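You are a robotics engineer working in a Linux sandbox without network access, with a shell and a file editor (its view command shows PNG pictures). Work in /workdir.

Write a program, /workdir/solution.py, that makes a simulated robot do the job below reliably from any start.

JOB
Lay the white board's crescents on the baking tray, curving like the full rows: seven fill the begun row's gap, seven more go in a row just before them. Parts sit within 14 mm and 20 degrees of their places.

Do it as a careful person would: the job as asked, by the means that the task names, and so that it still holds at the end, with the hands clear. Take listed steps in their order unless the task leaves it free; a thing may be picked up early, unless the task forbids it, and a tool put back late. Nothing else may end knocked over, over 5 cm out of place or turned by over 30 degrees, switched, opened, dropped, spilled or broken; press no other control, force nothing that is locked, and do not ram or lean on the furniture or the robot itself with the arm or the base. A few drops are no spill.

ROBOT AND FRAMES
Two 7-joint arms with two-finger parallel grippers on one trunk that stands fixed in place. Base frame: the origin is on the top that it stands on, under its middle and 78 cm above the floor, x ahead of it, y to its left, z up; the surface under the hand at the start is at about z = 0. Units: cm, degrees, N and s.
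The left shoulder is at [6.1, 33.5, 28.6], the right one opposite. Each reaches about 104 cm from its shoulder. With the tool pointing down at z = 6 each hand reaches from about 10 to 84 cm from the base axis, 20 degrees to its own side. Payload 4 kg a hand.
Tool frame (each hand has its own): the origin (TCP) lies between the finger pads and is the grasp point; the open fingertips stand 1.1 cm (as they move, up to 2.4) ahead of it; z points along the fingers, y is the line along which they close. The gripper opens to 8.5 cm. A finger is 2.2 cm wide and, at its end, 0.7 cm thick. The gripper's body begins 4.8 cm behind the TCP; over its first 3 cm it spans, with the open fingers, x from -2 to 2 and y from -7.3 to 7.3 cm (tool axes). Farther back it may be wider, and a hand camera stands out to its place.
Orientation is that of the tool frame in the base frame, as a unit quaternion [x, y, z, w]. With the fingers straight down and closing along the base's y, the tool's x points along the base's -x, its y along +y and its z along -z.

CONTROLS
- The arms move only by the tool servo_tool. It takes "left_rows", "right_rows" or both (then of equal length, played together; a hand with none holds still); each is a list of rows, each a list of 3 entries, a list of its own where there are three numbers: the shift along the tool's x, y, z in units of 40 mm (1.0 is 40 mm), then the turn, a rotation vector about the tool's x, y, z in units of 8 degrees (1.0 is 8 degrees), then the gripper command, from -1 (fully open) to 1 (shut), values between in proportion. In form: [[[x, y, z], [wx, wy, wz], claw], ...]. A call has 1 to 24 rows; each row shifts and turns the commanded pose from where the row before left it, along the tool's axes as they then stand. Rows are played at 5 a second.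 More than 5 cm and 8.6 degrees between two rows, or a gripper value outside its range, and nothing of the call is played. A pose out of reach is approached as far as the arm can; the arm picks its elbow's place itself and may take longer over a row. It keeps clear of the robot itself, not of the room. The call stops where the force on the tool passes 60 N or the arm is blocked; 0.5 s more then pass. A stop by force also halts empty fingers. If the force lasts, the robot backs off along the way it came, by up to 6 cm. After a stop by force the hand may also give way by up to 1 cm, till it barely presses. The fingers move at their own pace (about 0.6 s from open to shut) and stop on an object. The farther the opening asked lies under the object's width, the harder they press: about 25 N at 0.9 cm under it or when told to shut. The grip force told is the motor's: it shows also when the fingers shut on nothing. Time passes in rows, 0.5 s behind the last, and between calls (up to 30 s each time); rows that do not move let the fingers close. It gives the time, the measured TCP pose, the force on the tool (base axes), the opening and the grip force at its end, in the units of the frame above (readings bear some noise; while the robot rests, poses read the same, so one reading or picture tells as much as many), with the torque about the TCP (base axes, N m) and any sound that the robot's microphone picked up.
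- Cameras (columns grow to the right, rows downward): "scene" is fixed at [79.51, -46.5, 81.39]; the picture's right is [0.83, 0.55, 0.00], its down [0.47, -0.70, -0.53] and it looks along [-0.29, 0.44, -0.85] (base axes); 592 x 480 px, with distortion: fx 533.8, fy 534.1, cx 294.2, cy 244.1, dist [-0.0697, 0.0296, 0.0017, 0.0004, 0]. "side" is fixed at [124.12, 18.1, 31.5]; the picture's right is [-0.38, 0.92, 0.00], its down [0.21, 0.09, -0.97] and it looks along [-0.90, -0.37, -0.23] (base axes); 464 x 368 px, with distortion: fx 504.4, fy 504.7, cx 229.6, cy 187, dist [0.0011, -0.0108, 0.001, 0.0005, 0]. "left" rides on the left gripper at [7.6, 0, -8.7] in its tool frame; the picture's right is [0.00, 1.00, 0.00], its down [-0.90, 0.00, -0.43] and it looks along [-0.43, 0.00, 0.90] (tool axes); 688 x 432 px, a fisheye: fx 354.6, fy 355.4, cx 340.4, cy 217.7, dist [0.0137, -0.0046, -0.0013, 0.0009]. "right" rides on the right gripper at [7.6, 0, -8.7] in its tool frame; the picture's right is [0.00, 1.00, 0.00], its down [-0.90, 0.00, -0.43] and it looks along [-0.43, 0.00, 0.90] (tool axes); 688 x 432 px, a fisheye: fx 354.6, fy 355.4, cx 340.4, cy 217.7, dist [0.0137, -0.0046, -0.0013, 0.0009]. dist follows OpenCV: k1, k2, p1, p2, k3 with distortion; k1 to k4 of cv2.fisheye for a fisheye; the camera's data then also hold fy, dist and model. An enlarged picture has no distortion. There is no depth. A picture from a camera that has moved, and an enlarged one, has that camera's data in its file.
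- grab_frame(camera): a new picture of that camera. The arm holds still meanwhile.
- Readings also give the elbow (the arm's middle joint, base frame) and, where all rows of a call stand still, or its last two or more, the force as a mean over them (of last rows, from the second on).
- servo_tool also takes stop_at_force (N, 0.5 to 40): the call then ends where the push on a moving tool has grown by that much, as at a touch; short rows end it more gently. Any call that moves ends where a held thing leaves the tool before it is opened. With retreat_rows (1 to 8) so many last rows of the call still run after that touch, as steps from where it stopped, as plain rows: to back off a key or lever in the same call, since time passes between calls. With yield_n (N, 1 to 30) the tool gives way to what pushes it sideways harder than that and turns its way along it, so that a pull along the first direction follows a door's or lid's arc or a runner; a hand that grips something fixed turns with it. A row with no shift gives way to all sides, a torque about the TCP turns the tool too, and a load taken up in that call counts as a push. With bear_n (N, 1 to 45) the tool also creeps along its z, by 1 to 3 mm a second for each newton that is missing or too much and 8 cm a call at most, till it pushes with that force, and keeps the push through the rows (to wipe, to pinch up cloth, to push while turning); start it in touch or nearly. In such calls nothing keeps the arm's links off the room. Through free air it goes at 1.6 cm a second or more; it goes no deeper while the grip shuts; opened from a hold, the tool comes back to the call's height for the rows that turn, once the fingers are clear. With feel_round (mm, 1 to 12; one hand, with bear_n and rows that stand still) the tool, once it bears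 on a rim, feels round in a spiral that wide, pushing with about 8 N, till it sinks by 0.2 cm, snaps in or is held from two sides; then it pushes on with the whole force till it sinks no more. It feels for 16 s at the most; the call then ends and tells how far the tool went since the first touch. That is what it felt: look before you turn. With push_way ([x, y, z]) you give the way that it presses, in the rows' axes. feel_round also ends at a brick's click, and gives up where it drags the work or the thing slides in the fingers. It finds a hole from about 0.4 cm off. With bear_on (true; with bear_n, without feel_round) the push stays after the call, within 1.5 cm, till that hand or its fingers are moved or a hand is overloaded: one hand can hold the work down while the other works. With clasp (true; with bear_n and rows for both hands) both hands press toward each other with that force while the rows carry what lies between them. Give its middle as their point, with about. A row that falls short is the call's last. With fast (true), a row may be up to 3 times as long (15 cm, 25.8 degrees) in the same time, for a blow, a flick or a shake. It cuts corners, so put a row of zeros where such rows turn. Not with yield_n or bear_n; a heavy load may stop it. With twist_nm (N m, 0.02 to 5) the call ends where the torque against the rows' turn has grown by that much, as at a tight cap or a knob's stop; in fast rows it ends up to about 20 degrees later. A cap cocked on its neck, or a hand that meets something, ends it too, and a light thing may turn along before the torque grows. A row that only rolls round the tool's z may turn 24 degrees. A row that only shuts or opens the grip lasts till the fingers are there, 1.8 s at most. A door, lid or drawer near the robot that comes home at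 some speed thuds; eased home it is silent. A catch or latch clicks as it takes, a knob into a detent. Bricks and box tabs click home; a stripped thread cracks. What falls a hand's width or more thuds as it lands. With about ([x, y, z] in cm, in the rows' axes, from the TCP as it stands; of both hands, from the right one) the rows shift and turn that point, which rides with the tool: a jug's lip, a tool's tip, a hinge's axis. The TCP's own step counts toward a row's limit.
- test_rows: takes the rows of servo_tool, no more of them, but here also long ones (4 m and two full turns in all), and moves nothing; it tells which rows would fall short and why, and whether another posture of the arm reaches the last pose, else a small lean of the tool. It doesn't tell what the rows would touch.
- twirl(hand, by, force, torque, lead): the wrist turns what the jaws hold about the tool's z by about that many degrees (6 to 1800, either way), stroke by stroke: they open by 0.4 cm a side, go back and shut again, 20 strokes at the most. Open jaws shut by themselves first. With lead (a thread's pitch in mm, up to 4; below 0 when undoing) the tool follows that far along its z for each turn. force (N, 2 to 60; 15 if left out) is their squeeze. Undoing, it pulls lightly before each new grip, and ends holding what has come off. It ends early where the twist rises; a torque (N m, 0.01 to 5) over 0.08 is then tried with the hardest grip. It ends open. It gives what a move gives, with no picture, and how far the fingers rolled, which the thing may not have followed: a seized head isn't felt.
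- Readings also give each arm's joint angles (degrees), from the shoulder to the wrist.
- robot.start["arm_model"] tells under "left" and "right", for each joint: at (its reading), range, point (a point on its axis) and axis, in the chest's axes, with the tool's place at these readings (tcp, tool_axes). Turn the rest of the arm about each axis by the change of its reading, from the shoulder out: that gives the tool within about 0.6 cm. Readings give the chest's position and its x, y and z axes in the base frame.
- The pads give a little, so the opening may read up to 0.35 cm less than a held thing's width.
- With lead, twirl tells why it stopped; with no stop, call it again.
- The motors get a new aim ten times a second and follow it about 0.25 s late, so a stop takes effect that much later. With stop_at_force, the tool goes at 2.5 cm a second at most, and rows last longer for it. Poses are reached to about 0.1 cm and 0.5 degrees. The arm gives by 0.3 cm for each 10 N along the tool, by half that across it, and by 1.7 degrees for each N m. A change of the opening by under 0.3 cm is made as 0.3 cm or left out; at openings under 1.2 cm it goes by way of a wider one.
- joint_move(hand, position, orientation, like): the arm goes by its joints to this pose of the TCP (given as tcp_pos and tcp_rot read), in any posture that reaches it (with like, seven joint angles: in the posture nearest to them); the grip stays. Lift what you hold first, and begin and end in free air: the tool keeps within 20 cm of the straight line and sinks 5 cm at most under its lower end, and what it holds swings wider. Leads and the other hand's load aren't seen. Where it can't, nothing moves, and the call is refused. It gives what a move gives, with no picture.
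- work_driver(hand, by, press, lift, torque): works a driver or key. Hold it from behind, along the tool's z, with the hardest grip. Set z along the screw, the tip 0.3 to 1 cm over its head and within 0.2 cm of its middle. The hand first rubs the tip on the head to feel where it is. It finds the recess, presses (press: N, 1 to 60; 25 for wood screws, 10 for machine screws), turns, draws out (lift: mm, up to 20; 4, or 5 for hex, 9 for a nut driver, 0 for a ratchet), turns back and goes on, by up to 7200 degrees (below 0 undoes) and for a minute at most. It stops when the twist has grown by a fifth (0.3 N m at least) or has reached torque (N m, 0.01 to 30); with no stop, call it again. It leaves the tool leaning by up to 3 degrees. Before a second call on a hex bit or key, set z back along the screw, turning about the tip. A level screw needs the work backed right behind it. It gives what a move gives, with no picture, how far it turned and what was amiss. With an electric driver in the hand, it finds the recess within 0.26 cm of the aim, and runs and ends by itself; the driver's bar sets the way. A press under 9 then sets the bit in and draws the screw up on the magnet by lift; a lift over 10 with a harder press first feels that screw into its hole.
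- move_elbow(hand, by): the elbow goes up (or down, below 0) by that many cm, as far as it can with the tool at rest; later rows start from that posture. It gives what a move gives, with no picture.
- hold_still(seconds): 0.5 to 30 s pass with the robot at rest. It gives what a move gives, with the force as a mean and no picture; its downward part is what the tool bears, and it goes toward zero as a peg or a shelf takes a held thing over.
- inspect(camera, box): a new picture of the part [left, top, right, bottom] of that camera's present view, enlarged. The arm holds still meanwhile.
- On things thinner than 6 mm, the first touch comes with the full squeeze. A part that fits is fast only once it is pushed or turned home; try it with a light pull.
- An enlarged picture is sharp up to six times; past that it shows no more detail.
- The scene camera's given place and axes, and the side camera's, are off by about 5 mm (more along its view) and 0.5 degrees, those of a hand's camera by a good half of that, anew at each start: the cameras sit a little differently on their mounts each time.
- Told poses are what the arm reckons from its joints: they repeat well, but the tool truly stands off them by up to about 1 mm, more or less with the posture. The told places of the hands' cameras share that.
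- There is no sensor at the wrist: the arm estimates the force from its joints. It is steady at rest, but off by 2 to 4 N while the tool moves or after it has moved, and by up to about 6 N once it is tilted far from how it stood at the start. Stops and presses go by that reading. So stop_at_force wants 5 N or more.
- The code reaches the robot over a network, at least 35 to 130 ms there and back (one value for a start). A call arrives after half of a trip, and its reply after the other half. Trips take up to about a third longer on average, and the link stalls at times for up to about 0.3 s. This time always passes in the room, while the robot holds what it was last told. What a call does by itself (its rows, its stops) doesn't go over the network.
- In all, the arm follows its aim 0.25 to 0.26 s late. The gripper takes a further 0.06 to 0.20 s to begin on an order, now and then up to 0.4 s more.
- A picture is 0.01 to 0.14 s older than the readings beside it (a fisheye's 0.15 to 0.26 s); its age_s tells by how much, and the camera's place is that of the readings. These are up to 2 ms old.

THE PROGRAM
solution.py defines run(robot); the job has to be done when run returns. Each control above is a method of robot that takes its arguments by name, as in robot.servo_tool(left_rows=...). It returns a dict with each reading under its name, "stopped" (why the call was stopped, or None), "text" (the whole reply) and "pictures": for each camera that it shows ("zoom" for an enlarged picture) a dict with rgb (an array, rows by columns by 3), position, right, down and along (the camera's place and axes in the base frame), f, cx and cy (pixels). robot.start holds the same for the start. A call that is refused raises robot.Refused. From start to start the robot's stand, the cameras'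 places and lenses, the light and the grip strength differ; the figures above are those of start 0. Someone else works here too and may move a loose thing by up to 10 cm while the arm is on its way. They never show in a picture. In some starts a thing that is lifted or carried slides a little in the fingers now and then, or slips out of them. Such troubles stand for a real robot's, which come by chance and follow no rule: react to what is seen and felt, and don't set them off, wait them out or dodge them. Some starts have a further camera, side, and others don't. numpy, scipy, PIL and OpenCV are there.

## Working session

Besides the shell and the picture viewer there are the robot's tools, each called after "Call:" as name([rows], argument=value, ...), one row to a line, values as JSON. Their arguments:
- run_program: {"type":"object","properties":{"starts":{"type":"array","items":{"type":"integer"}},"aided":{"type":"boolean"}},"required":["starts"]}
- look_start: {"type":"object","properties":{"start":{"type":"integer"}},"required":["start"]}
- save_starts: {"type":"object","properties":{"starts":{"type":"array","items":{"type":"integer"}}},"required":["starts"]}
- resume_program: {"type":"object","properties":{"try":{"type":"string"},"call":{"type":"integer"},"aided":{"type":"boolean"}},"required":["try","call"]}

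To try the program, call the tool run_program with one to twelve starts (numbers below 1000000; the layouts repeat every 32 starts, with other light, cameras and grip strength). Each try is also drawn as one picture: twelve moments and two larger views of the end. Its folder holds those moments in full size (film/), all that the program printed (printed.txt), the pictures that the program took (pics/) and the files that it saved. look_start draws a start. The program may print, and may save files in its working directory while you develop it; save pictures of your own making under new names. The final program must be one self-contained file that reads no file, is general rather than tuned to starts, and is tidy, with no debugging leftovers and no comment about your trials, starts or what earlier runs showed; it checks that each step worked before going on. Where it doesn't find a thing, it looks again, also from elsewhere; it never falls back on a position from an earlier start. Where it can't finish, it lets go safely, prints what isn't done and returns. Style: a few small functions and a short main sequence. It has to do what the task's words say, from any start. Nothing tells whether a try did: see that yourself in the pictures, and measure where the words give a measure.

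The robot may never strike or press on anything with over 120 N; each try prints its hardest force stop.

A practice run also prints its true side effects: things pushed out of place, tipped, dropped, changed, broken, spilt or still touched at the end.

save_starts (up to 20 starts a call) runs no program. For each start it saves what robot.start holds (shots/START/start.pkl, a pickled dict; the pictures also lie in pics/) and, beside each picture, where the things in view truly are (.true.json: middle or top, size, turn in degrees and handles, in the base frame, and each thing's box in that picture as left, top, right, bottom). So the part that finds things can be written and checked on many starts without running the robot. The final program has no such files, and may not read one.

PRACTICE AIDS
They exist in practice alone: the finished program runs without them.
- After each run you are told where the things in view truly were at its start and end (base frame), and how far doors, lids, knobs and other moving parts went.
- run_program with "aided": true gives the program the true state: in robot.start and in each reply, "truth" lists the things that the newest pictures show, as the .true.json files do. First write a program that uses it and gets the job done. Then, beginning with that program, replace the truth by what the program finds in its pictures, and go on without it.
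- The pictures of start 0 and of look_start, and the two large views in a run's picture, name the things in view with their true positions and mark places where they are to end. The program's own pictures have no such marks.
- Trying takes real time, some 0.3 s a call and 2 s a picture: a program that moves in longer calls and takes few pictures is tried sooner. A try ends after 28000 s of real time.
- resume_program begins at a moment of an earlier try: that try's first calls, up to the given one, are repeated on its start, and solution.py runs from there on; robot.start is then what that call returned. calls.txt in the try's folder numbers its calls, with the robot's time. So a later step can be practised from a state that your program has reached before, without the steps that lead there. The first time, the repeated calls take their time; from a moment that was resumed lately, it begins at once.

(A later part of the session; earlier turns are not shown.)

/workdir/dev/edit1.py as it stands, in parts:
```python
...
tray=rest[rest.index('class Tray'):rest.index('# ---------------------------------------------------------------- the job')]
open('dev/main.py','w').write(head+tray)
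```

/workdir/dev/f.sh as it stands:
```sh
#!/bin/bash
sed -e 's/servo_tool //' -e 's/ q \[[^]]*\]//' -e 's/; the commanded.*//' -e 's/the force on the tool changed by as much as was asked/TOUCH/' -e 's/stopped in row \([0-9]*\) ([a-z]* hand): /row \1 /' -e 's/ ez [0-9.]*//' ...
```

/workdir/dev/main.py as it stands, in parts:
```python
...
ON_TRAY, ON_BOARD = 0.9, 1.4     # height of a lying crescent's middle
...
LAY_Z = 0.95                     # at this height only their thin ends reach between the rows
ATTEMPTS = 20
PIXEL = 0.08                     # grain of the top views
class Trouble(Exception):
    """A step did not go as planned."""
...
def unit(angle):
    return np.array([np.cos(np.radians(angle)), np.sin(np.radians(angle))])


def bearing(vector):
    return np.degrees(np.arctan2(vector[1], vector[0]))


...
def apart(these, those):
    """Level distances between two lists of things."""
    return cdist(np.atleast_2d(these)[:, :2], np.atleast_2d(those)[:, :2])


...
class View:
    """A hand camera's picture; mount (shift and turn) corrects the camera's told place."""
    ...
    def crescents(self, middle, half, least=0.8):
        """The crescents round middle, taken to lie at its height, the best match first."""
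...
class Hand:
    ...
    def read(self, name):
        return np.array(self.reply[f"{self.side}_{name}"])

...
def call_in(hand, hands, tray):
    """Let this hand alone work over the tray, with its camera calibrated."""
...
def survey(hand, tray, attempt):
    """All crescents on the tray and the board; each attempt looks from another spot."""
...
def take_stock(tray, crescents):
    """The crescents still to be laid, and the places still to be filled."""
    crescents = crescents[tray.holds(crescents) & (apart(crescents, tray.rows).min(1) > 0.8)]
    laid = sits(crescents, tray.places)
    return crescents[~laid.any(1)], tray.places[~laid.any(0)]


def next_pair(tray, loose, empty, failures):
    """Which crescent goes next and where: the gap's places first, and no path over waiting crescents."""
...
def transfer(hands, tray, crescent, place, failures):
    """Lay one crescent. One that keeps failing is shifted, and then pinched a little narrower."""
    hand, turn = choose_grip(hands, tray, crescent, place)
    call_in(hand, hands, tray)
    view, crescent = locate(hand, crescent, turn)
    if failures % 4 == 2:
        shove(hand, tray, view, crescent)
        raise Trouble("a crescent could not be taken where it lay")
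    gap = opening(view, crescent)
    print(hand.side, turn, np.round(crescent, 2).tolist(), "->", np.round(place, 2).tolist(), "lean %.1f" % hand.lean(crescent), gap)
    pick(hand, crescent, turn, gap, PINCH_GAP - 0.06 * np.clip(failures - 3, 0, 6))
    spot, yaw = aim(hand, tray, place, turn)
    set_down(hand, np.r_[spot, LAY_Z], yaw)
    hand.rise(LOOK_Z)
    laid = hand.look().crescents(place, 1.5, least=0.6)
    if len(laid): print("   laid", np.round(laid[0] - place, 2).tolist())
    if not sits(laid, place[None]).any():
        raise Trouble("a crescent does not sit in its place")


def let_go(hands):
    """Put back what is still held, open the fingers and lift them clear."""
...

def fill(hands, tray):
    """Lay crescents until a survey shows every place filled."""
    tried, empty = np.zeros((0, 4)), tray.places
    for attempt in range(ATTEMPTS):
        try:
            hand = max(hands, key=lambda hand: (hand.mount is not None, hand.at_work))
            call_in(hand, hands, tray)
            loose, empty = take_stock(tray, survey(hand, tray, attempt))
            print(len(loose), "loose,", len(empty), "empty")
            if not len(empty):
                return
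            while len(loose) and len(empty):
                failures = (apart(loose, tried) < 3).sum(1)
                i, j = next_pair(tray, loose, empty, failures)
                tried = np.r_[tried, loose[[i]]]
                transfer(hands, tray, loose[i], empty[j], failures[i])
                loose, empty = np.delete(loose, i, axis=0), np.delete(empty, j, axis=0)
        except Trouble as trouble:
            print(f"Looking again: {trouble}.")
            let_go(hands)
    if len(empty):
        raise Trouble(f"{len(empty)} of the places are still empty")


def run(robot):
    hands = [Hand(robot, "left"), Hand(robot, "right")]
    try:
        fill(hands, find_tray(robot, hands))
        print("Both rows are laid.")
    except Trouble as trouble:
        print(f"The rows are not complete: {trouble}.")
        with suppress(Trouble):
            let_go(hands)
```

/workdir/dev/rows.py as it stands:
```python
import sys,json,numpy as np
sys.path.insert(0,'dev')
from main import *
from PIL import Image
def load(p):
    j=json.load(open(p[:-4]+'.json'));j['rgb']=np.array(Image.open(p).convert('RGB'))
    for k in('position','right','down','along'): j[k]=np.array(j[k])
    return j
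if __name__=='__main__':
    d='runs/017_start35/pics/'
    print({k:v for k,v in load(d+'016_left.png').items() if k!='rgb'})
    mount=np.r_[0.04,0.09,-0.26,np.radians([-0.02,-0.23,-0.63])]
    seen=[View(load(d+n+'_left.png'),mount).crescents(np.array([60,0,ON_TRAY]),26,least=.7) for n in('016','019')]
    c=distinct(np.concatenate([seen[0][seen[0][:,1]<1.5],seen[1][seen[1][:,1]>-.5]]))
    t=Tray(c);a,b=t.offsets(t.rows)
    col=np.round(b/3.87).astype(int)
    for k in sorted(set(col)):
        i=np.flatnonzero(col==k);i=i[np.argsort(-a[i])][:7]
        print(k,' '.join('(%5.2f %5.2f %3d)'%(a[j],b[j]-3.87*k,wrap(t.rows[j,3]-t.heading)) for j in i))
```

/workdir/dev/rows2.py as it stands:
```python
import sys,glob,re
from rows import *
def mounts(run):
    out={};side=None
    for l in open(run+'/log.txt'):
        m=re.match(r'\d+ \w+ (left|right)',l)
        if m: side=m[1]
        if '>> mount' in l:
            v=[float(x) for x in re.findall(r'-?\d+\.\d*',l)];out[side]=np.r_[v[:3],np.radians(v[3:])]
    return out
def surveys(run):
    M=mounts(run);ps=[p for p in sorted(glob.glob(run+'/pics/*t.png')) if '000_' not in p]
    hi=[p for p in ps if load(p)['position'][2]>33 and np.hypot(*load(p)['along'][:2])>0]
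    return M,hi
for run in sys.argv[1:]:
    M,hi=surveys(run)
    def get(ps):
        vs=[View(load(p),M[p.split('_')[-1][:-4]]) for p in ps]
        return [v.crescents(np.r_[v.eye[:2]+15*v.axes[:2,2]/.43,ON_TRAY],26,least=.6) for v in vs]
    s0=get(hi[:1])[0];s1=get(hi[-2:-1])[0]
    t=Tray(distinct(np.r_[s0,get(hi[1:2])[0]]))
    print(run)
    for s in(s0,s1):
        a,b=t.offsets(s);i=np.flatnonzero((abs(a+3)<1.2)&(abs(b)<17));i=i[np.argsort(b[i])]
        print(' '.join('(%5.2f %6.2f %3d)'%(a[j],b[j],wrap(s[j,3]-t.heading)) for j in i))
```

```bash
cd /workdir && python3 dev/rows2.py runs/020_start35 runs/020_start47; sed -n '/^245 /,/^316 /p' runs/020_start35/log.txt | dev/f.sh | cut -c1-140; echo; sed -n '/^240 /,/^320 /p' runs/020_start47/log.txt | dev/f.sh | grep 'truth\|>>\|TOUCH' | cut -c1-140
```

```text
runs/020_start35
(-2.89 -15.56   0) (-3.22 -11.82   4) (-3.03  -8.03   0) (-3.10  -4.29  11) (-3.25  -0.12  -8) (-2.87   3.74  12) (-2.95   7.81   5) (-2.94  11.77   2) (-3.21  15.66  -3)
(-2.90 -15.56   0) (-3.22 -11.83   3) (-3.05  -8.01   0) (-3.10  -4.26  10) (-3.25  -0.07  -7) (-2.87   3.79  12) (-2.95   7.86   6) (-2.91  11.75   0) (-3.22  15.54 -10)
runs/020_start47
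(-2.88 -15.45   0) (-3.21 -11.72   3) (-3.04  -7.91   1) (-3.09  -4.21  10) (-3.25  -0.07  -8) (-2.88   3.77  11) (-2.96   7.84   5) (-2.93  11.76   3) (-3.21  15.64  -1)
(-3.10 -15.50  -1) (-3.41 -11.75   4) (-3.21  -7.94   0) (-3.26  -4.21   9) (-3.42  -0.05  -8) (-3.03   3.81  12) (-3.09   7.86   6) (-3.06  11.77   1)
245 left 2 t 402.4 [52.27, 8.43, 7.35] F [1.1, 1.0, 0.1] gap 2.37 gf 0.1  
246 grab_frame left new truth: [(52.1, 8.5, 0.9, 85.0, 0)]
   >>    laid [0.11, 0.14, 0.0, 2.21]
247 left 9 t 405.0 [60.98, -0.95, 7.31] F [0.0, 0.1, 0.9] gap 3.04 gf 0.1  
249 left 2 t 406.3 [64.85, -1.14, 7.39] F [1.2, 1.1, 1.0] gap 0.0 gf 33.1  
250 left 10 t 409.0 [64.85, -1.08, 3.34] F [0.5, 0.7, 1.8] gap 0.0 gf 33.0  
251 left 9 t 411.4 [61.28, -1.0, 3.33] F [1.1, 0.8, 0.6] gap 0.0 gf 33.3  
252 left 6 t 413.2 [61.36, -1.06, 7.37] F [-0.9, -0.1, 0.2] gap 0.0 gf 33.2  
   >> Looking again: a crescent could not be taken where it lay.
253 left 2 t 414.7 [61.36, -1.05, 7.35] F [-0.8, -0.1, 0.2] gap 2.27 gf 0.0  
254 left 8 t 417.1 [59.24, -7.6, 27.44] F [1.5, 0.0, -0.6] gap 2.27 gf 0.0  
255 grab_frame left new truth: [(58.8, -1.4, 1.0, 125.0, 20)]
256 left 6 t 419.8 [59.74, 8.42, 27.41] F [1.1, -0.4, -1.0] gap 2.27 gf 0.0  
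   >> 2 loose, 2 empty
258 left 8 t 422.8 [59.0, -1.16, 7.27] F [1.5, 0.9, 1.7] gap 3.0 gf 0.1  
   >> left 90 [59.24, -1.42, 1.4, 41.13] -> [51.97, -3.28, 0.9, -1.66] lean 0.0 3.0
260 left 4 t 424.7 [59.24, -1.46, 4.95] F [0.6, 0.6, 0.6] gap 3.0 gf 0.0  
261 left 16 t 427.5 [59.21, -1.43, 3.2] F [-0.9, 0.8, 2.5] gap 3.0 gf 0.1 row 11 TOUCH
262 left 2 t 428.5 [59.22, -1.4, 3.3] F [-0.3, 0.0, 1.3] gap 2.27 gf 0.1  
263 left 2 t 429.5 [59.22, -1.4, 3.3] F [-0.3, 0.1, 1.3] gap 1.89 gf 0.0  
264 left 5 t 431.1 [59.24, -1.43, 4.91] F [0.3, -0.8, 1.7] gap 1.89 gf 0.0  
265 left 7 t 433.1 [55.45, -3.44, 5.0] F [1.0, 1.9, -0.4] gap 1.89 gf 0.0  
266 grab_frame left new truth: [(58.8, -1.4, 1.0, 124.0, 19)]
   >> Looking again: the crescent is not in the fingers.
267 left 2 t 434.5 [55.46, -3.42, 4.98] F [0.8, 2.1, -0.5] gap 2.27 gf 0.1  
268 left 4 t 435.9 [55.55, -3.33, 7.46] F [0.4, 0.7, 0.1] gap 2.27 gf 0.1  
269 left 7 t 437.9 [63.09, -7.58, 27.32] F [0.6, -0.8, 1.7] gap 2.27 gf 0.0  
271 left 5 t 440.5 [63.72, 8.31, 27.29] F [0.5, -1.0, -0.3] gap 2.27 gf 0.0  
   >> 2 loose, 2 empty
273 left 8 t 443.5 [66.61, 6.56, 7.31] F [0.4, -0.4, 0.3] gap 3.0 gf 0.1  
   >> left 90 [66.59, 6.36, 1.4, 47.23] -> [52.2, 4.48, 0.9, -1.66] lean 0.0 3.0
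275 left 4 t 445.5 [66.53, 6.34, 4.91] F [1.6, 0.2, 1.4] gap 3.0 gf 0.0  
276 left 16 t 448.5 [66.6, 6.4, 3.22] F [0.7, 0.4, 2.1] gap 3.0 gf 0.0 row 12 TOUCH
277 left 2 t 449.5 [66.59, 6.41, 3.28] F [1.6, 0.5, 0.3] gap 2.27 gf 0.0  
278 left 2 t 450.5 [66.6, 6.41, 3.3] F [1.6, 0.6, 0.5] gap 1.92 gf 1.1  
279 left 5 t 452.1 [66.62, 6.32, 4.94] F [0.1, 0.7, -0.2] gap 1.92 gf 0.9  
280 left 7 t 454.1 [55.68, 4.35, 4.93] F [0.9, 0.5, -0.6] gap 1.92 gf 0.9  
281 grab_frame left new truth: [(58.8, -1.4, 1.0, 124.0, 18), (55.5, 4.4, 3.0, 85.0, 0)]
   >>    in hand -0.06 1.3
282 left 3 t 455.5 [52.22, 4.57, 5.0] F [1.6, -0.7, -0.6] gap 1.92 gf 0.9  
283 left 5 t 457.1 [52.17, 4.53, 3.31] F [2.4, -0.8, 0.1] gap 1.92 gf 1.0  
284 left 2 t 458.2 [52.18, 4.53, 3.33] F [2.5, -0.8, 0.2] gap 2.31 gf 0.0  
285 left 4 t 459.6 [52.21, 4.47, 4.95] F [1.6, -0.7, -1.5] gap 2.31 gf 0.0  
286 left 2 t 460.6 [52.18, 4.53, 7.36] F [-0.2, 0.0, -0.5] gap 2.31 gf 0.0  
287 grab_frame left new truth: [(51.8, 4.5, 0.9, 85.0, 0)]
   >>    laid [-0.1, -0.0, 0.0, 2.23]
288 left 7 t 462.7 [58.99, -1.31, 7.38] F [0.6, -0.4, 0.9] gap 3.0 gf 0.0  
290 left 2 t 463.9 [62.71, -1.53, 7.33] F [0.6, 0.4, 1.0] gap 0.0 gf 30.9  
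291 left 10 t 466.5 [62.77, -1.54, 3.28] F [0.6, 0.9, 1.3] gap 0.0 gf 31.3  
292 left 8 t 468.9 [59.3, -1.44, 3.4] F [1.4, 1.7, 1.3] gap 0.0 gf 31.2 row 8 TOUCH
   >> Looking again: row 8 TOUCH
293 left 2 t 470.1 [59.31, -1.44, 3.39] F [1.0, 1.1, 0.0] gap 2.27 gf 0.0  
294 left 5 t 471.7 [59.27, -1.41, 7.34] F [0.8, 0.5, 0.4] gap 2.27 gf 0.1  
295 left 7 t 473.7 [55.22, -7.49, 27.43] F [1.5, 0.8, -0.5] gap 2.27 gf 0.0  
296 grab_frame left new truth: [(55.5, -2.6, 0.9, 111.0, 0)]
297 left 5 t 476.2 [55.78, 8.54, 27.31] F [-0.7, -0.7, 0.3] gap 2.27 gf 0.0  
   >> 1 loose, 1 empty
299 left 7 t 479.0 [55.66, -2.5, 7.32] F [0.6, -0.1, 1.1] gap 3.0 gf 0.1  
   >> left 90 [55.82, -2.76, 1.4, 26.61] -> [51.97, -3.28, 0.9, -1.66] lean 0.0 3.0
301 left 4 t 480.9 [55.82, -2.78, 4.94] F [1.6, 0.2, -0.1] gap 3.0 gf 0.1  
302 left 16 t 484.4 [55.82, -2.74, 2.72] F [0.2, 0.6, 1.5] gap 3.0 gf 0.0 row 14 TOUCH
303 left 2 t 485.4 [55.81, -2.73, 2.8] F [0.7, 0.0, 0.9] gap 2.27 gf 0.1  
304 left 2 t 486.4 [55.82, -2.74, 2.82] F [0.5, -0.3, 1.3] gap 1.92 gf 1.0  
305 left 6 t 488.4 [55.8, -2.71, 4.98] F [1.3, -1.6, -1.6] gap 1.92 gf 0.7  
306 left 5 t 490.0 [55.49, -3.43, 4.89] F [2.0, -0.3, 0.3] gap 1.92 gf 1.0  
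307 grab_frame left new truth: [(55.3, -3.2, 3.0, 88.0, 1)]
   >>    in hand 0.09 4.7
308 left 3 t 491.4 [51.99, -3.38, 4.95] F [1.8, 1.0, 0.5] gap 1.92 gf 0.9  
309 left 5 t 493.0 [51.98, -3.34, 3.27] F [1.7, -0.1, 0.4] gap 1.92 gf 0.8  
310 left 2 t 494.0 [51.98, -3.33, 3.28] F [0.9, -0.1, 0.5] gap 2.31 gf 0.1  
311 left 4 t 495.4 [51.96, -3.34, 4.97] F [1.4, 0.2, -0.5] gap 2.31 gf 0.0  
312 left 2 t 496.4 [51.93, -3.37, 7.43] F [0.3, 0.5, -0.9] gap 2.31 gf 0.0  
313 grab_frame left new truth: [(52.0, -3.2, 0.9, 83.0, 0)]
   >>    laid [0.24, 0.06, 0.0, 0.7]
314 left 7 t 498.7 [59.25, -7.61, 27.25] F [-0.3, 0.0, 1.3] gap 2.31 gf 0.0  
316 left 6 t 501.3 [59.74, 8.34, 27.33] F [1.1, -0.4, 1.2] gap 2.31 gf 0.0  

   >> Looking again: a crescent could not be taken where it lay.
248 grab_frame left new truth: [(59.7, -10.5, 1.1, 127.0, 18)]
   >> 2 loose, 2 empty
   >> left 90 [59.83, -10.53, 1.4, 44.77] -> [52.42, -11.81, 0.9, -4.41] lean 0.0 3.0
254 left 16 t 384.4 [59.84, -10.58, 3.19] F [0.1, 1.3, 1.1] gap 2.99 gf 0.2 row 13 TOUCH
259 grab_frame left new truth: [(59.7, -10.5, 1.2, 133.0, 17)]
   >> Looking again: the crescent is not in the fingers.
   >> 2 loose, 2 empty
   >> left 90 [67.52, -3.14, 1.4, 56.63] -> [53.02, -4.07, 0.9, -4.41] lean 0.0 3.0
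269 left 16 t 405.1 [67.49, -3.14, 3.18] F [-0.5, 1.5, 0.9] gap 2.99 gf 0.1 row 13 TOUCH
274 grab_frame left new truth: [(56.5, -4.2, 3.0, 82.0, 0)]
   >>    in hand -0.03 1.0
280 grab_frame left new truth: [(53.0, -3.9, 0.9, 82.0, 0)]
   >>    laid [0.07, 0.05, 0.0, 1.36]
   >> Looking again: a crescent could not be taken where it lay.
289 grab_frame left new truth: [(58.2, -11.0, 0.9, 123.0, 0)]
   >> 1 loose, 1 empty
   >> Looking again: a crescent could not be taken where it lay.
300 grab_frame left new truth: [(56.8, -11.5, 0.9, 124.0, 0)]
   >> 1 loose, 1 empty
   >> left 90 [57.0, -11.75, 1.4, 38.46] -> [52.42, -11.81, 0.9, -4.41] lean 0.0 3.0
306 left 16 t 458.7 [57.02, -11.74, 2.7] F [1.5, 1.9, 1.5] gap 2.99 gf 0.1 row 16 TOUCH
311 grab_frame left new truth: [(55.9, -11.6, 3.1, 84.0, 0)]
   >>    in hand 0.3 3.0
317 grab_frame left new truth: [(52.4, -11.9, 0.9, 84.0, 0)]
   >>    laid [0.07, -0.13, 0.0, 2.92]
```

```bash
cd /workdir && python3 - <<'E'
s=open('dev/main.py').read()
def rep(a,b):
    global s
    assert s.count(a)==1,(s.count(a),a)
    s=s.replace(a,b)
rep('if failures % 4 == 2:','if failures % 3 == 2:')
rep('PINCH_GAP - 0.06 * np.clip(failures - 3, 0, 6)','PINCH_GAP - 0.05 * np.clip(failures - 5, 0, 8)')
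rep('ATTEMPTS = 20','ATTEMPTS = 24')
a=s.index('def fill(');b=s.index('def run(')
s=s[:a]+'''def fill(hands, tray):
    """Lay crescents until a survey shows every place filled."""
    loose, failures = np.zeros((0, 4)), np.zeros(0)
    for attempt in range(ATTEMPTS):
        try:
            hand = max(hands, key=lambda hand: (hand.mount is not None, hand.at_work))
            call_in(hand, hands, tray)
            seen, empty = take_stock(tray, survey(hand, tray, attempt))
            print(len(seen), "loose,", len(empty), "empty")
            if not len(empty):
                return
            old, new = linear_sum_assignment(apart(loose, seen))
            loose, failures = seen, np.bincount(new, failures[old], len(seen)).astype(float)
            while len(loose) and len(empty):
                i, j = next_pair(tray, loose, empty, failures)
                failures[i] += 1
                transfer(hands, tray, loose[i], empty[j], failures[i] - 1)
                loose, failures, empty = np.delete(loose, i, 0), np.delete(failures, i), np.delete(empty, j, 0)
        except Trouble as trouble:
            print(f"Looking again: {trouble}.")
            let_go(hands)
    if len(empty):
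        raise Trouble(f"{len(empty)} of the places are still empty")


'''.replace('loose, failures = np.zeros((0, 4)), np.zeros(0)','loose, failures, empty = np.zeros((0, 4)), np.zeros(0), tray.places')+s[b:]
open('dev/main.py','w').write(s)
E
cat dev/main.py dev/log.py > solution.py; python3 - <<'E'
import sys;sys.path.insert(0,'/workdir')
from solution import *
for n,m in((0,3),(2,3),(3,2),(2,0),(0,0)):
    loose=np.random.rand(n,4);seen=np.random.rand(m,4);f=np.arange(n)+1.
    old,new=linear_sum_assignment(apart(loose,seen));print(np.bincount(new,f[old],len(seen)))
E
head -5 runs/020_start35/calls.txt
```

```text
[0 0 0]
[2. 1. 0.]
[3. 2.]
[]
[]
1 13.3 s joint_move
2 18.9 s joint_move
3 21.5 s servo_tool
4 21.6 s grab_frame
5 24.1 s servo_tool
```

Call:
run_program(starts=[49,59,62,44,33,37], aided=true)

```text
start 49: the program ran to its end; ended at 365 s after 247 calls; force stops 0; side effects: none; picture: runs/021_start49/film.png
truly, at the start (base frame, cm): shaped crescent middle [59.1, -11.2, 1.4], turned 40.0 degrees; shaped crescent middle [58.6, -4.2, 1.4], turned 140.0 degrees; shaped crescent middle [58.4, 2.2, 1.4], turned 151.0 degrees; shaped crescent middle [58.2, 9.1, 1.4], turned 43.0 degrees; shaped crescent middle [58.3, 15.4, 1.4], turned 44.0 degrees; shaped crescent middle [64.2, -11.0, 1.4], turned 47.0 degrees; shaped crescent middle [64.0, -4.2, 1.4], turned 144.0 degrees; shaped crescent middle [63.7, 2.2, 1.4], turned 54.0 degrees; shaped crescent middle [63.7, 9.0, 1.4], turned 151.0 degrees; shaped crescent middle [63.6, 15.8, 1.4], turned 54.0 degrees; shaped crescent middle [69.7, -7.0, 1.4], turned 123.0 degrees; shaped crescent middle [69.7, -0.8, 1.4], turned 147.0 degrees; shaped crescent middle [69.1, 6.2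, 1.4], turned 70.0 degrees; shaped crescent middle [69.2, 12.8, 1.4], turned 146.0 degrees; mixer speed slider middle [35.4, 25.5, 15.4], slid to 0.0 (shut 0.0, open 2.4); dough lump middle [56.7, -30.3, 2.3]
truly, at the end (base frame, cm): shaped crescent middle [44.7, -5.9, 0.9], turned 88.0 degrees; shaped crescent middle [44.4, 2.0, 0.9], turned 89.0 degrees; shaped crescent middle [44.3, 5.7, 0.9], turned 90.0 degrees; shaped crescent middle [44.0, 9.7, 0.9], turned 89.0 degrees; shaped crescent middle [43.9, 13.5, 0.9], turned 90.0 degrees; shaped crescent middle [44.8, -9.6, 0.9], turned 90.0 degrees; shaped crescent middle [44.5, -2.1, 0.9], turned 89.0 degrees; shaped crescent middle [47.7, -1.8, 0.9], turned 89.0 degrees; shaped crescent middle [47.5, 5.9, 0.9], turned 89.0 degrees; shaped crescent middle [47.0, 13.7, 0.9], turned 88.0 degrees; shaped crescent middle [47.9, -9.6, 0.9], turned 88.0 degrees; shaped crescent middle [47.8, -5.6, 0.9], turned 90.0 degrees; shaped crescent middle [47.7, 2.2, 0.9], turned 88.0 degrees; shaped crescent middle [47.3, 9.8, 0.9], turned 89.0 degrees; shaping board middle [64.1, 2.3, 0.6], turned 92.0 degrees; mixer speed slider middle [35.4, 25.5, 15.4], slid to 0.0 (shut 0.0, open 2.4)
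truly, parts that move: mixer speed slider slides from 0 (shut) to 24 (open) mm: 0 at the start, 0 to 0 on the way, 0 at the end
[11] mount [0.11 0.31 0.12] [-0.15 -0.25  0.67]
[195] mount [ 0.13 -0.02  0.11] [-0.21  0.18 -0.05]
[247] Both rows are laid.

start 59: the program ran to its end; ended at 428 s after 275 calls; force stops 0; side effects: none; picture: runs/021_start59/film.png
truly, at the start (base frame, cm): shaped crescent middle [62.2, -13.4, 1.4], turned 32.0 degrees; shaped crescent middle [62.6, -6.4, 1.4], turned 133.0 degrees; shaped crescent middle [63.2, 0.0, 1.4], turned 144.0 degrees; shaped crescent middle [63.9, 6.8, 1.4], turned 36.0 degrees; shaped crescent middle [64.8, 13.1, 1.4], turned 36.0 degrees; shaped crescent middle [67.3, -13.9, 1.4], turned 40.0 degrees; shaped crescent middle [68.0, -7.1, 1.4], turned 137.0 degrees; shaped crescent middle [68.5, -0.8, 1.4], turned 46.0 degrees; shaped crescent middle [69.4, 6.0, 1.4], turned 144.0 degrees; shaped crescent middle [70.2, 12.8, 1.4], turned 46.0 degrees; shaped crescent middle [73.2, -10.6, 1.4], turned 116.0 degrees; shaped crescent middle [74.1, -4.5, 1.4], turned 140.0 degrees; shaped crescent middle [74.4, 2.6, 1.4], turned 63.0 degrees; shaped crescent middle [75.3, 9.1, 1.4], turned 138.0 degrees; mixer speed slider middle [43.4, 26.0, 15.4], slid to 0.0 (shut 0.0, open 2.4); hand mixer middle [46.3, 26.0, 7.5], turned 89.0 degrees
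truly, at the end (base frame, cm): shaped crescent middle [48.8, -6.2, 0.9], turned 82.0 degrees; shaped crescent middle [49.4, 1.4, 0.9], turned 80.0 degrees; shaped crescent middle [49.8, 5.3, 0.9], turned 81.0 degrees; shaped crescent middle [50.3, 9.3, 0.9], turned 80.0 degrees; shaped crescent middle [50.6, 13.0, 0.9], turned 82.0 degrees; shaped crescent middle [48.6, -10.0, 0.9], turned 83.0 degrees; shaped crescent middle [49.1, -2.4, 0.9], turned 84.0 degrees; shaped crescent middle [52.6, 1.2, 0.9], turned 81.0 degrees; shaped crescent middle [53.0, 5.3, 0.9], turned 83.0 degrees; shaped crescent middle [53.7, 12.7, 0.9], turned 81.0 degrees; shaped crescent middle [51.7, -10.3, 0.9], turned 80.0 degrees; shaped crescent middle [51.9, -6.2, 0.9], turned 81.0 degrees; shaped crescent middle [52.1, -2.7, 0.9], turned 83.0 degrees; shaped crescent middle [53.3, 8.9, 0.9], turned 83.0 degrees; mixer speed slider middle [43.4, 26.0, 15.4], slid to 0.0 (shut 0.0, open 2.4); dough crescent middle [46.9, 9.4, 0.8]
truly, parts that move: mixer speed slider slides from 0 (shut) to 24 (open) mm: 0 at the start, 0 to 0 on the way, 0 at the end
[10] mount [ 0.08 -0.1  -0.06] [ 0.01 -0.06  0.29]
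[106] mount [ 0.13  0.42 -0.06] [-0.36  0.52 -0.12]
[163] Looking again: the crescent is not in the fingers.
[275] Both rows are laid.

start 62: the program ran to its end; ended at 470 s after 306 calls; force stops 0; side effects: crescent tipped; picture: runs/021_start62/film.png
truly, at the start (base frame, cm): shaped crescent middle [63.4, -12.4, 1.4], turned 32.0 degrees; shaped crescent middle [63.8, -5.4, 1.4], turned 132.0 degrees; shaped crescent middle [64.5, 1.0, 1.4], turned 144.0 degrees; shaped crescent middle [65.2, 7.8, 1.4], turned 36.0 degrees; shaped crescent middle [66.1, 14.1, 1.4], turned 36.0 degrees; shaped crescent middle [68.5, -12.9, 1.4], turned 39.0 degrees; shaped crescent middle [69.2, -6.1, 1.4], turned 137.0 degrees; shaped crescent middle [69.8, 0.2, 1.4], turned 46.0 degrees; shaped crescent middle [70.7, 7.0, 1.4], turned 144.0 degrees; shaped crescent middle [71.5, 13.8, 1.4], turned 46.0 degrees; shaped crescent middle [74.4, -9.6, 1.4], turned 116.0 degrees; shaped crescent middle [75.3, -3.5, 1.4], turned 140.0 degrees; shaped crescent middle [75.6, 3.5, 1.4], turned 63.0 degrees; shaped crescent middle [76.6, 10.0, 1.4], turned 138.0 degrees; mixer speed slider middle [44.8, 27.1, 15.4], slid to 0.0 (shut 0.0, open 2.4); dough crescent middle [50.7, -16.7, 0.8]
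truly, at the end (base frame, cm): shaped crescent middle [50.0, -5.0, 0.9], turned 81.0 degrees; shaped crescent middle [50.8, 2.8, 0.9], turned 80.0 degrees; shaped crescent middle [51.1, 6.5, 0.9], turned 82.0 degrees; shaped crescent middle [51.3, 10.4, 0.9], turned 82.0 degrees; shaped crescent middle [51.8, 14.1, 0.9], turned 80.0 degrees; shaped crescent middle [54.4, 10.2, 0.9], turned 79.0 degrees; shaped crescent middle [49.5, -8.6, 0.9], turned 79.0 degrees; shaped crescent middle [50.4, -0.9, 0.9], turned 81.0 degrees; shaped crescent middle [53.7, 2.5, 0.9], turned 81.0 degrees; shaped crescent middle [54.8, 14.1, 0.9], turned 82.0 degrees; shaped crescent middle [52.8, -9.0, 0.9], turned 77.0 degrees; shaped crescent middle [52.9, -5.0, 0.9], turned 79.0 degrees; shaped crescent middle [53.6, -1.4, 0.9], turned 81.0 degrees; shaped crescent middle [54.3, 6.5, 0.9], turned 86.0 degrees; mixer speed slider middle [44.8, 27.1, 15.4], slid to 0.0 (shut 0.0, open 2.4); dough crescent middle [52.2, 16.0, 1.2]
truly, parts that move: mixer speed slider slides from 0 (shut) to 24 (open) mm: 0 at the start, 0 to 0 on the way, 0 at the end
[11] mount [ 0.14 -0.45  0.22] [-0.6  -0.46  0.62]
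[107] mount [-0.29  0.34 -0.42] [ 0.19  1.64 -1.86]
[116] Looking again: the crescent is not in the fingers.
[131] Looking again: the crescent is not in the fingers.
[268] Looking again: there is no room for the fingers round a crescent.
[292] Looking again: a crescent could not be taken where it lay.
[300] Looking again: there is no room for the fingers round a crescent.
[306] Both rows are laid.

start 44: the program ran to its end; ended at 321 s after 235 calls; force stops 0; side effects: none; picture: runs/021_start44/film.png
truly, at the start (base frame, cm): shaped crescent middle [68.0, -34.2, 1.4], turned 37.0 degrees; shaped crescent middle [67.7, -27.2, 1.4], turned 138.0 degrees; shaped crescent middle [67.8, -20.8, 1.4], turned 149.0 degrees; shaped crescent middle [67.8, -14.0, 1.4], turned 41.0 degrees; shaped crescent middle [68.1, -7.6, 1.4], turned 41.0 degrees; shaped crescent middle [73.1, -34.2, 1.4], turned 45.0 degrees; shaped crescent middle [73.2, -27.4, 1.4], turned 142.0 degrees; shaped crescent middle [73.1, -21.1, 1.4], turned 52.0 degrees; shaped crescent middle [73.4, -14.2, 1.4], turned 149.0 degrees; shaped crescent middle [73.5, -7.4, 1.4], turned 51.0 degrees; shaped crescent middle [78.7, -30.4, 1.4], turned 121.0 degrees; shaped crescent middle [79.0, -24.3, 1.4], turned 145.0 degrees; shaped crescent middle [78.6, -17.2, 1.4], turned 68.0 degrees; shaped crescent middle [78.9, -10.7, 1.4], turned 144.0 degrees; mixer speed slider middle [45.7, 3.3, 15.4], slid to 0.0 (shut 0.0, open 2.4); dough crescent middle [52.6, -39.5, 0.8]
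truly, at the end (base frame, cm): shaped crescent middle [54.0, -28.3, 0.9], turned 86.0 degrees; shaped crescent middle [53.7, -20.6, 0.9], turned 80.0 degrees; shaped crescent middle [53.7, -16.8, 0.9], turned 86.0 degrees; shaped crescent middle [53.8, -12.9, 0.9], turned 85.0 degrees; shaped crescent middle [53.9, -9.0, 0.9], turned 86.0 degrees; shaped crescent middle [54.0, -32.3, 0.9], turned 86.0 degrees; shaped crescent middle [54.0, -24.5, 0.9], turned 85.0 degrees; shaped crescent middle [57.1, -24.5, 0.9], turned 86.0 degrees; shaped crescent middle [57.0, -16.7, 0.9], turned 86.0 degrees; shaped crescent middle [56.9, -9.0, 0.9], turned 86.0 degrees; shaped crescent middle [57.1, -32.2, 0.9], turned 87.0 degrees; shaped crescent middle [57.1, -28.2, 0.9], turned 86.0 degrees; shaped crescent middle [56.8, -20.6, 0.9], turned 90.0 degrees; shaped crescent middle [56.9, -12.5, 0.9], turned 86.0 degrees; shaping board middle [74.0, -20.7, 0.6], turned 90.0 degrees; mixer speed slider middle [45.7, 3.3, 15.4], slid to 0.0 (shut 0.0, open 2.4)
truly, parts that move: mixer speed slider slides from 0 (shut) to 24 (open) mm: 0 at the start, 0 to 0 on the way, 0 at the end
[0] Looking again: the begun row's gap is not in sight.
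[13] mount [-0.    0.32  0.03] [0.2  0.32 0.52]
[235] Both rows are laid.

start 33: the program ran to its end; ended at 321 s after 234 calls; force stops 0; side effects: none; picture: runs/021_start33/film.png
truly, at the start (base frame, cm): shaped crescent middle [68.5, -35.7, 1.4], turned 38.0 degrees; shaped crescent middle [68.1, -28.6, 1.4], turned 139.0 degrees; shaped crescent middle [68.1, -22.3, 1.4], turned 150.0 degrees; shaped crescent middle [68.0, -15.4, 1.4], turned 42.0 degrees; shaped crescent middle [68.3, -9.0, 1.4], turned 42.0 degrees; shaped crescent middle [73.6, -35.6, 1.4], turned 46.0 degrees; shaped crescent middle [73.6, -28.8, 1.4], turned 143.0 degrees; shaped crescent middle [73.4, -22.4, 1.4], turned 52.0 degrees; shaped crescent middle [73.6, -15.6, 1.4], turned 150.0 degrees; shaped crescent middle [73.6, -8.8, 1.4], turned 52.0 degrees; shaped crescent middle [79.1, -31.7, 1.4], turned 122.0 degrees; shaped crescent middle [79.3, -25.6, 1.4], turned 146.0 degrees; shaped crescent middle [78.9, -18.5, 1.4], turned 69.0 degrees; shaped crescent middle [79.1, -11.9, 1.4], turned 144.0 degrees; mixer speed slider middle [45.7, 1.6, 15.4], slid to 0.0 (shut 0.0, open 2.4); hand mixer middle [48.6, 1.9, 7.5], turned 95.0 degrees
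truly, at the end (base frame, cm): shaped crescent middle [54.5, -34.2, 0.9], turned 87.0 degrees; shaped crescent middle [54.3, -26.1, 0.9], turned 87.0 degrees; shaped crescent middle [54.1, -18.6, 0.9], turned 85.0 degrees; shaped crescent middle [54.1, -14.5, 0.9], turned 85.0 degrees; shaped crescent middle [53.7, -10.7, 0.9], turned 84.0 degrees; shaped crescent middle [54.2, -30.1, 0.9], turned 87.0 degrees; shaped crescent middle [57.5, -30.2, 0.9], turned 87.0 degrees; shaped crescent middle [54.1, -22.6, 0.9], turned 87.0 degrees; shaped crescent middle [57.1, -18.4, 0.9], turned 86.0 degrees; shaped crescent middle [56.9, -10.7, 0.9], turned 86.0 degrees; shaped crescent middle [57.7, -33.9, 0.9], turned 89.0 degrees; shaped crescent middle [57.4, -25.8, 0.9], turned 87.0 degrees; shaped crescent middle [57.1, -22.3, 0.9], turned 86.0 degrees; shaped crescent middle [57.0, -14.5, 0.9], turned 86.0 degrees; shaping board middle [74.0, -22.0, 0.6], turned 91.0 degrees; mixer speed slider middle [45.7, 1.6, 15.4], slid to 0.0 (shut 0.0, open 2.4)
truly, parts that move: mixer speed slider slides from 0 (shut) to 24 (open) mm: 0 at the start, 0 to 0 on the way, 0 at the end
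[12] mount [-0.33  0.26 -0.23] [-0.14  0.9  -0.77]
[234] Both rows are laid.

start 37: the program ran to its end; ended at 401 s after 263 calls; force stops 0; side effects: none; picture: runs/021_start37/film.png
truly, at the start (base frame, cm): shaped crescent middle [57.6, -31.0, 1.4], turned 36.0 degrees; shaped crescent middle [57.4, -24.0, 1.4], turned 136.0 degrees; shaped crescent middle [57.7, -17.6, 1.4], turned 148.0 degrees; shaped crescent middle [57.9, -10.8, 1.4], turned 40.0 degrees; shaped crescent middle [58.4, -4.4, 1.4], turned 40.0 degrees; shaped crescent middle [62.6, -31.2, 1.4], turned 44.0 degrees; shaped crescent middle [62.9, -24.3, 1.4], turned 141.0 degrees; shaped crescent middle [63.0, -18.0, 1.4], turned 50.0 degrees; shaped crescent middle [63.4, -11.2, 1.4], turned 148.0 degrees; shaped crescent middle [63.7, -4.3, 1.4], turned 50.0 degrees; shaped crescent middle [68.3, -27.5, 1.4], turned 120.0 degrees; shaped crescent middle [68.8, -21.4, 1.4], turned 144.0 degrees; shaped crescent middle [68.6, -14.3, 1.4], turned 67.0 degrees; shaped crescent middle [69.1, -7.7, 1.4], turned 142.0 degrees; mixer speed slider middle [36.2, 7.1, 15.4], slid to 0.0 (shut 0.0, open 2.4); plastic spoon middle [59.7, -46.9, 3.7], turned 79.0 degrees
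truly, at the end (base frame, cm): shaped crescent middle [43.8, -24.8, 0.9], turned 88.0 degrees; shaped crescent middle [43.7, -17.2, 0.9], turned 83.0 degrees; shaped crescent middle [43.8, -13.4, 0.9], turned 85.0 degrees; shaped crescent middle [43.9, -9.4, 0.9], turned 87.0 degrees; shaped crescent middle [46.8, -13.5, 0.9], turned 83.0 degrees; shaped crescent middle [43.6, -28.6, 0.9], turned 81.0 degrees; shaped crescent middle [43.6, -20.9, 0.9], turned 83.0 degrees; shaped crescent middle [43.6, -5.6, 0.9], turned 84.0 degrees; shaped crescent middle [47.0, -17.2, 0.9], turned 84.0 degrees; shaped crescent middle [47.1, -5.6, 0.9], turned 84.0 degrees; shaped crescent middle [46.6, -28.9, 0.9], turned 86.0 degrees; shaped crescent middle [46.8, -24.9, 0.9], turned 84.0 degrees; shaped crescent middle [46.8, -21.2, 0.9], turned 85.0 degrees; shaped crescent middle [47.1, -9.4, 0.9], turned 86.0 degrees; mixer speed slider middle [36.2, 7.1, 15.4], slid to 0.0 (shut 0.0, open 2.4); dough crescent middle [40.7, -9.3, 0.8]
truly, parts that move: mixer speed slider slides from 0 (shut) to 24 (open) mm: 0 at the start, 0 to 0 on the way, 0 at the end
[0] Looking again: the begun row's gap is not in sight.
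[12] mount [ 0.21 -0.18 -0.02] [-0.17  0.28  0.2 ]
[91] mount [-0.25 -0.06  0.66] [ 0.02  0.39 -0.74]
[100] Looking again: the crescent is not in the fingers.
[263] Both rows are laid.
```

```bash
cd /workdir && sed -n '/^105 /,/^150 /p;/^258 /,/^306 /p' runs/021_start62/log.txt | dev/f.sh | grep 'truth\|>>\|TOUCH' | cut -c1-150; for r in 59 37; do echo $r; grep -B9 'not in the fingers' runs/021_start$r/log.txt | dev/f.sh | cut -c1-150; done
```

```text
   >> mount [-0.29  0.34 -0.42] [ 0.19  1.64 -1.86]
   >> right 90 [68.91, -13.18, 1.4, 316.7] -> [49.63, -8.81, 0.9, -5.35] lean 0.0 3.0
111 right 16 t 183.6 [68.96, -13.11, 3.13] F [-0.9, 0.6, 0.8] gap 2.96 gf 0.1 row 13 TOUCH
116 grab_frame right new truth: [(68.6, -13.1, 1.4, 38.0, 0), (75.5, -3.6, 1.4, 140.0, 0)]
   >> Looking again: the crescent is not in the fingers.
   >> 14 loose, 12 empty
   >> right 90 [51.74, 17.47, 1.4, 0.42] -> [50.35, -1.11, 0.9, -5.35] lean 0.0 2.4
126 right 16 t 204.4 [51.78, 17.48, 2.67] F [-1.6, 0.8, 2.9] gap 2.35 gf 0.0 row 15 TOUCH
   >> Looking again: the crescent is not in the fingers.
   >> 10 loose, 9 empty
   >> right 90 [70.15, -0.07, 1.4, 323.38] -> [50.35, -1.11, 0.9, -5.35] lean 0.0 3.0
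141 right 16 t 225.6 [70.16, -0.06, 3.13] F [-1.3, -0.2, 1.5] gap 2.96 gf 0.1 row 12 TOUCH
146 grab_frame right new truth: [(56.7, -1.7, 3.1, 78.0, 0), (70.8, 6.9, 1.4, 144.0, 0), (74.7, -9.7, 1.4, 116.0, 0)]
   >>    in hand -0.05 -1.0
260 grab_frame left new truth: [(57.6, 6.0, 3.1, 81.0, 3)]
   >>    in hand -0.02 0.6
266 grab_frame left new truth: [(54.3, 6.5, 0.9, 86.0, 0)]
   >>    laid [0.25, 0.19, 0.0, 4.87]
   >> Looking again: there is no room for the fingers round a crescent.
   >> 2 loose, 2 empty
   >> right 90 [69.0, -13.17, 1.4, 314.94] -> [54.57, 10.14, 0.9, -5.35] lean 0.0 3.0
279 right 16 t 432.9 [69.03, -13.23, 3.11] F [-0.1, 2.1, 2.3] gap 2.99 gf 0.1 row 12 TOUCH
284 grab_frame right new truth: [(51.8, 14.1, 0.9, 80.0, 0), (57.8, 9.9, 3.1, 80.0, 0)]
   >>    in hand -0.03 1.1
290 grab_frame right new truth: [(54.4, 10.2, 0.9, 79.0, 0)]
   >>    laid [0.0, -0.06, 0.0, 0.99]
   >> Looking again: a crescent could not be taken where it lay.
   >> 4 loose, 2 empty
   >> Looking again: there is no room for the fingers round a crescent.
59
   >> left 90 [68.78, -1.08, 1.4, 321.48] -> [52.39, -2.71, 0.9, -4.85] lean 0.0 3.0
157 left 4 t 247.2 [68.77, -1.05, 4.88] F [0.6, -0.8, -0.2] gap 2.95 gf 0.0  
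158 left 16 t 250.3 [68.82, -1.08, 3.14] F [0.0, -0.3, 1.5] gap 2.95 gf 0.0 row 12 TOUCH
159 left 2 t 251.2 [68.82, -1.1, 3.24] F [0.8, -0.1, 1.0] gap 2.28 gf 0.1  
160 left 2 t 252.2 [68.81, -1.09, 3.23] F [0.8, -0.1, 1.0] gap 1.97 gf 0.0  
161 left 5 t 253.7 [68.82, -1.06, 4.97] F [1.0, 0.5, -1.3] gap 1.97 gf 0.0  
162 left 7 t 255.7 [55.87, -2.95, 5.01] F [2.0, -0.6, -0.4] gap 1.97 gf 0.1  
163 grab_frame left new truth: [(68.5, 7.5, 1.4, 54.0, 0)]
   >> Looking again: the crescent is not in the fingers.
37
   >> left 90 [58.46, -4.61, 1.4, 315.78] -> [43.94, -5.66, 0.9, -0.78] lean 0.0 3.0
94 left 4 t 157.1 [58.47, -4.59, 4.98] F [-0.4, 1.0, 1.6] gap 3.0 gf 0.1  
95 left 16 t 160.3 [58.5, -4.62, 3.11] F [-1.0, 1.4, 2.2] gap 3.0 gf 0.1 row 13 TOUCH
96 left 2 t 161.4 [58.49, -4.62, 3.2] F [-0.1, 1.2, 0.8] gap 2.32 gf 0.1  
97 left 2 t 162.4 [58.5, -4.62, 3.22] F [-0.1, 1.1, 0.8] gap 1.92 gf 0.1  
98 left 5 t 164.1 [58.49, -4.63, 4.97] F [-0.9, 0.8, -0.5] gap 1.92 gf 0.1  
99 left 8 t 166.3 [50.55, -5.75, 4.96] F [-0.1, 1.0, 0.6] gap 1.92 gf 0.1  
100 grab_frame left new truth: [(59.3, -10.7, 1.4, 33.0, 0)]
   >> Looking again: the crescent is not in the fingers.
```

View /workdir/runs/021_start62/film.png

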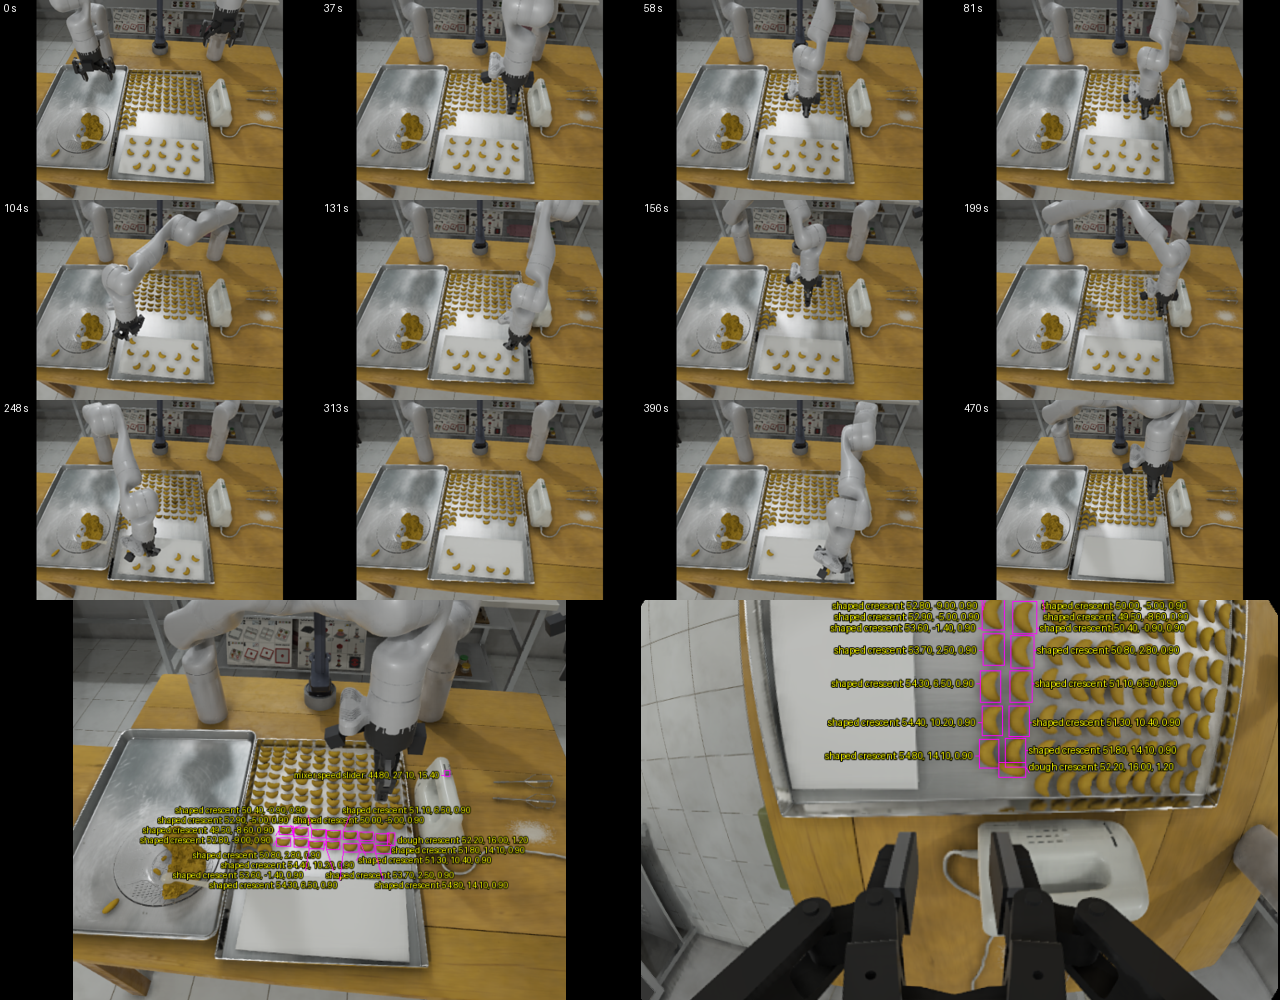

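```bash
cd /workdir && cat > dev/cal_data.py <<'E'
import sys,glob,re,pickle,ast
from rows import *
out={}
for run in sys.argv[1:]:
    ps=[p for p in sorted(glob.glob(run+'/pics/*t.png')) if '/000_' not in p]
    L=open(run+'/log.txt').read().split('\n')
    frames=[(k,l) for k,l in enumerate(L) if ' grab_frame ' in l]
    assert len(frames)==len(ps),(len(frames),len(ps))
    truths=[]
    cal={};ev={'left':[],'right':[]};sv={'left':[],'right':[]}
    for n,((k,l),p) in enumerate(zip(frames,ps)):
        side=l.split()[2];truths+=ast.literal_eval(l.split('truth:')[1].strip())
        nxt=L[k+1]
        if '>> mount' in nxt: cal[side]=ps[n-3:n+1]
        pic=load(p)
        if side in cal and pic['position'][2]>33 and len(sv[side])<2: sv[side].append(p)
        if 'laid [' in nxt or re.match(r'\s+>> (left|right) ',nxt):
            v=View(pic);tip=v.eye+v.axes@[0,0.0,17.5];z=ON_TRAY if 'laid' in nxt else ON_BOARD
            s=v.crescents(np.r_[tip[:2],z],1.8,.6)
            T=[t for t in truths[::-1] if len(s) and np.hypot(t[0]-s[0,0],t[1]-s[0,1])<1.3 and abs(t[2]-z)<.1]
            if T: ev[side].append((v.eye,v.axes,s[0],np.array(T[0])))
    for side in cal:
        def sight(p,mid):
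            v=View(load(p));return v.eye,v.axes,v.crescents(mid,12)
        v=View(load(cal[side][1]));tip=v.eye+v.axes@[0,0,19.];h=bearing(-v.axes[:,0])
        mid=np.r_[tip[:2]-4.5*unit(h+90),ON_TRAY]
        out[run,side]=dict(cal=[sight(p,mid) for p in cal[side]],sv=[sight(p,mid) for p in sv[side]],ev=ev[side])
        print(run,side,[len(x[2]) for x in out[run,side]['cal']+out[run,side]['sv']],len(ev[side]),flush=True)
pickle.dump(out,open('dev/cal.pkl','wb'))
E
python3 dev/cal_data.py runs/017_* runs/020_* runs/021_*
```

```text
runs/017_start35 left [37, 26, 30, 30, 38, 22] 18
runs/017_start35 right [37, 26, 31, 31] 10
runs/017_start47 right [39, 27, 29, 30, 39, 24] 22
runs/017_start47 left [40, 27, 33, 30, 48, 29] 6
runs/017_start8 right [38, 26, 26, 30, 36, 23] 28
runs/020_start35 left [37, 26, 30, 30, 39, 22] 17
runs/020_start35 right [40, 29, 31, 33] 10
runs/020_start47 right [39, 27, 30, 30, 39, 24] 20
runs/020_start47 left [40, 30, 32, 32, 49, 25] 7
runs/021_start33 right [37, 27, 30, 29, 37, 24] 28
runs/021_start37 right [36, 25, 30, 28, 37, 22] 28
runs/021_start37 left [34, 23, 25, 24, 36, 25] 1
runs/021_start44 right [36, 26, 28, 29, 37, 24] 28
runs/021_start49 left [36, 23, 25, 27, 35, 20] 26
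runs/021_start49 right [41, 32, 38, 34] 2
runs/021_start59 left [33, 23, 27, 25, 35, 19] 21
runs/021_start59 right [43, 30, 30, 35] 8
runs/021_start62 left [34, 23, 27, 27, 36, 19] 18
runs/021_start62 right [41, 30, 30, 36, 43, 25] 11
```

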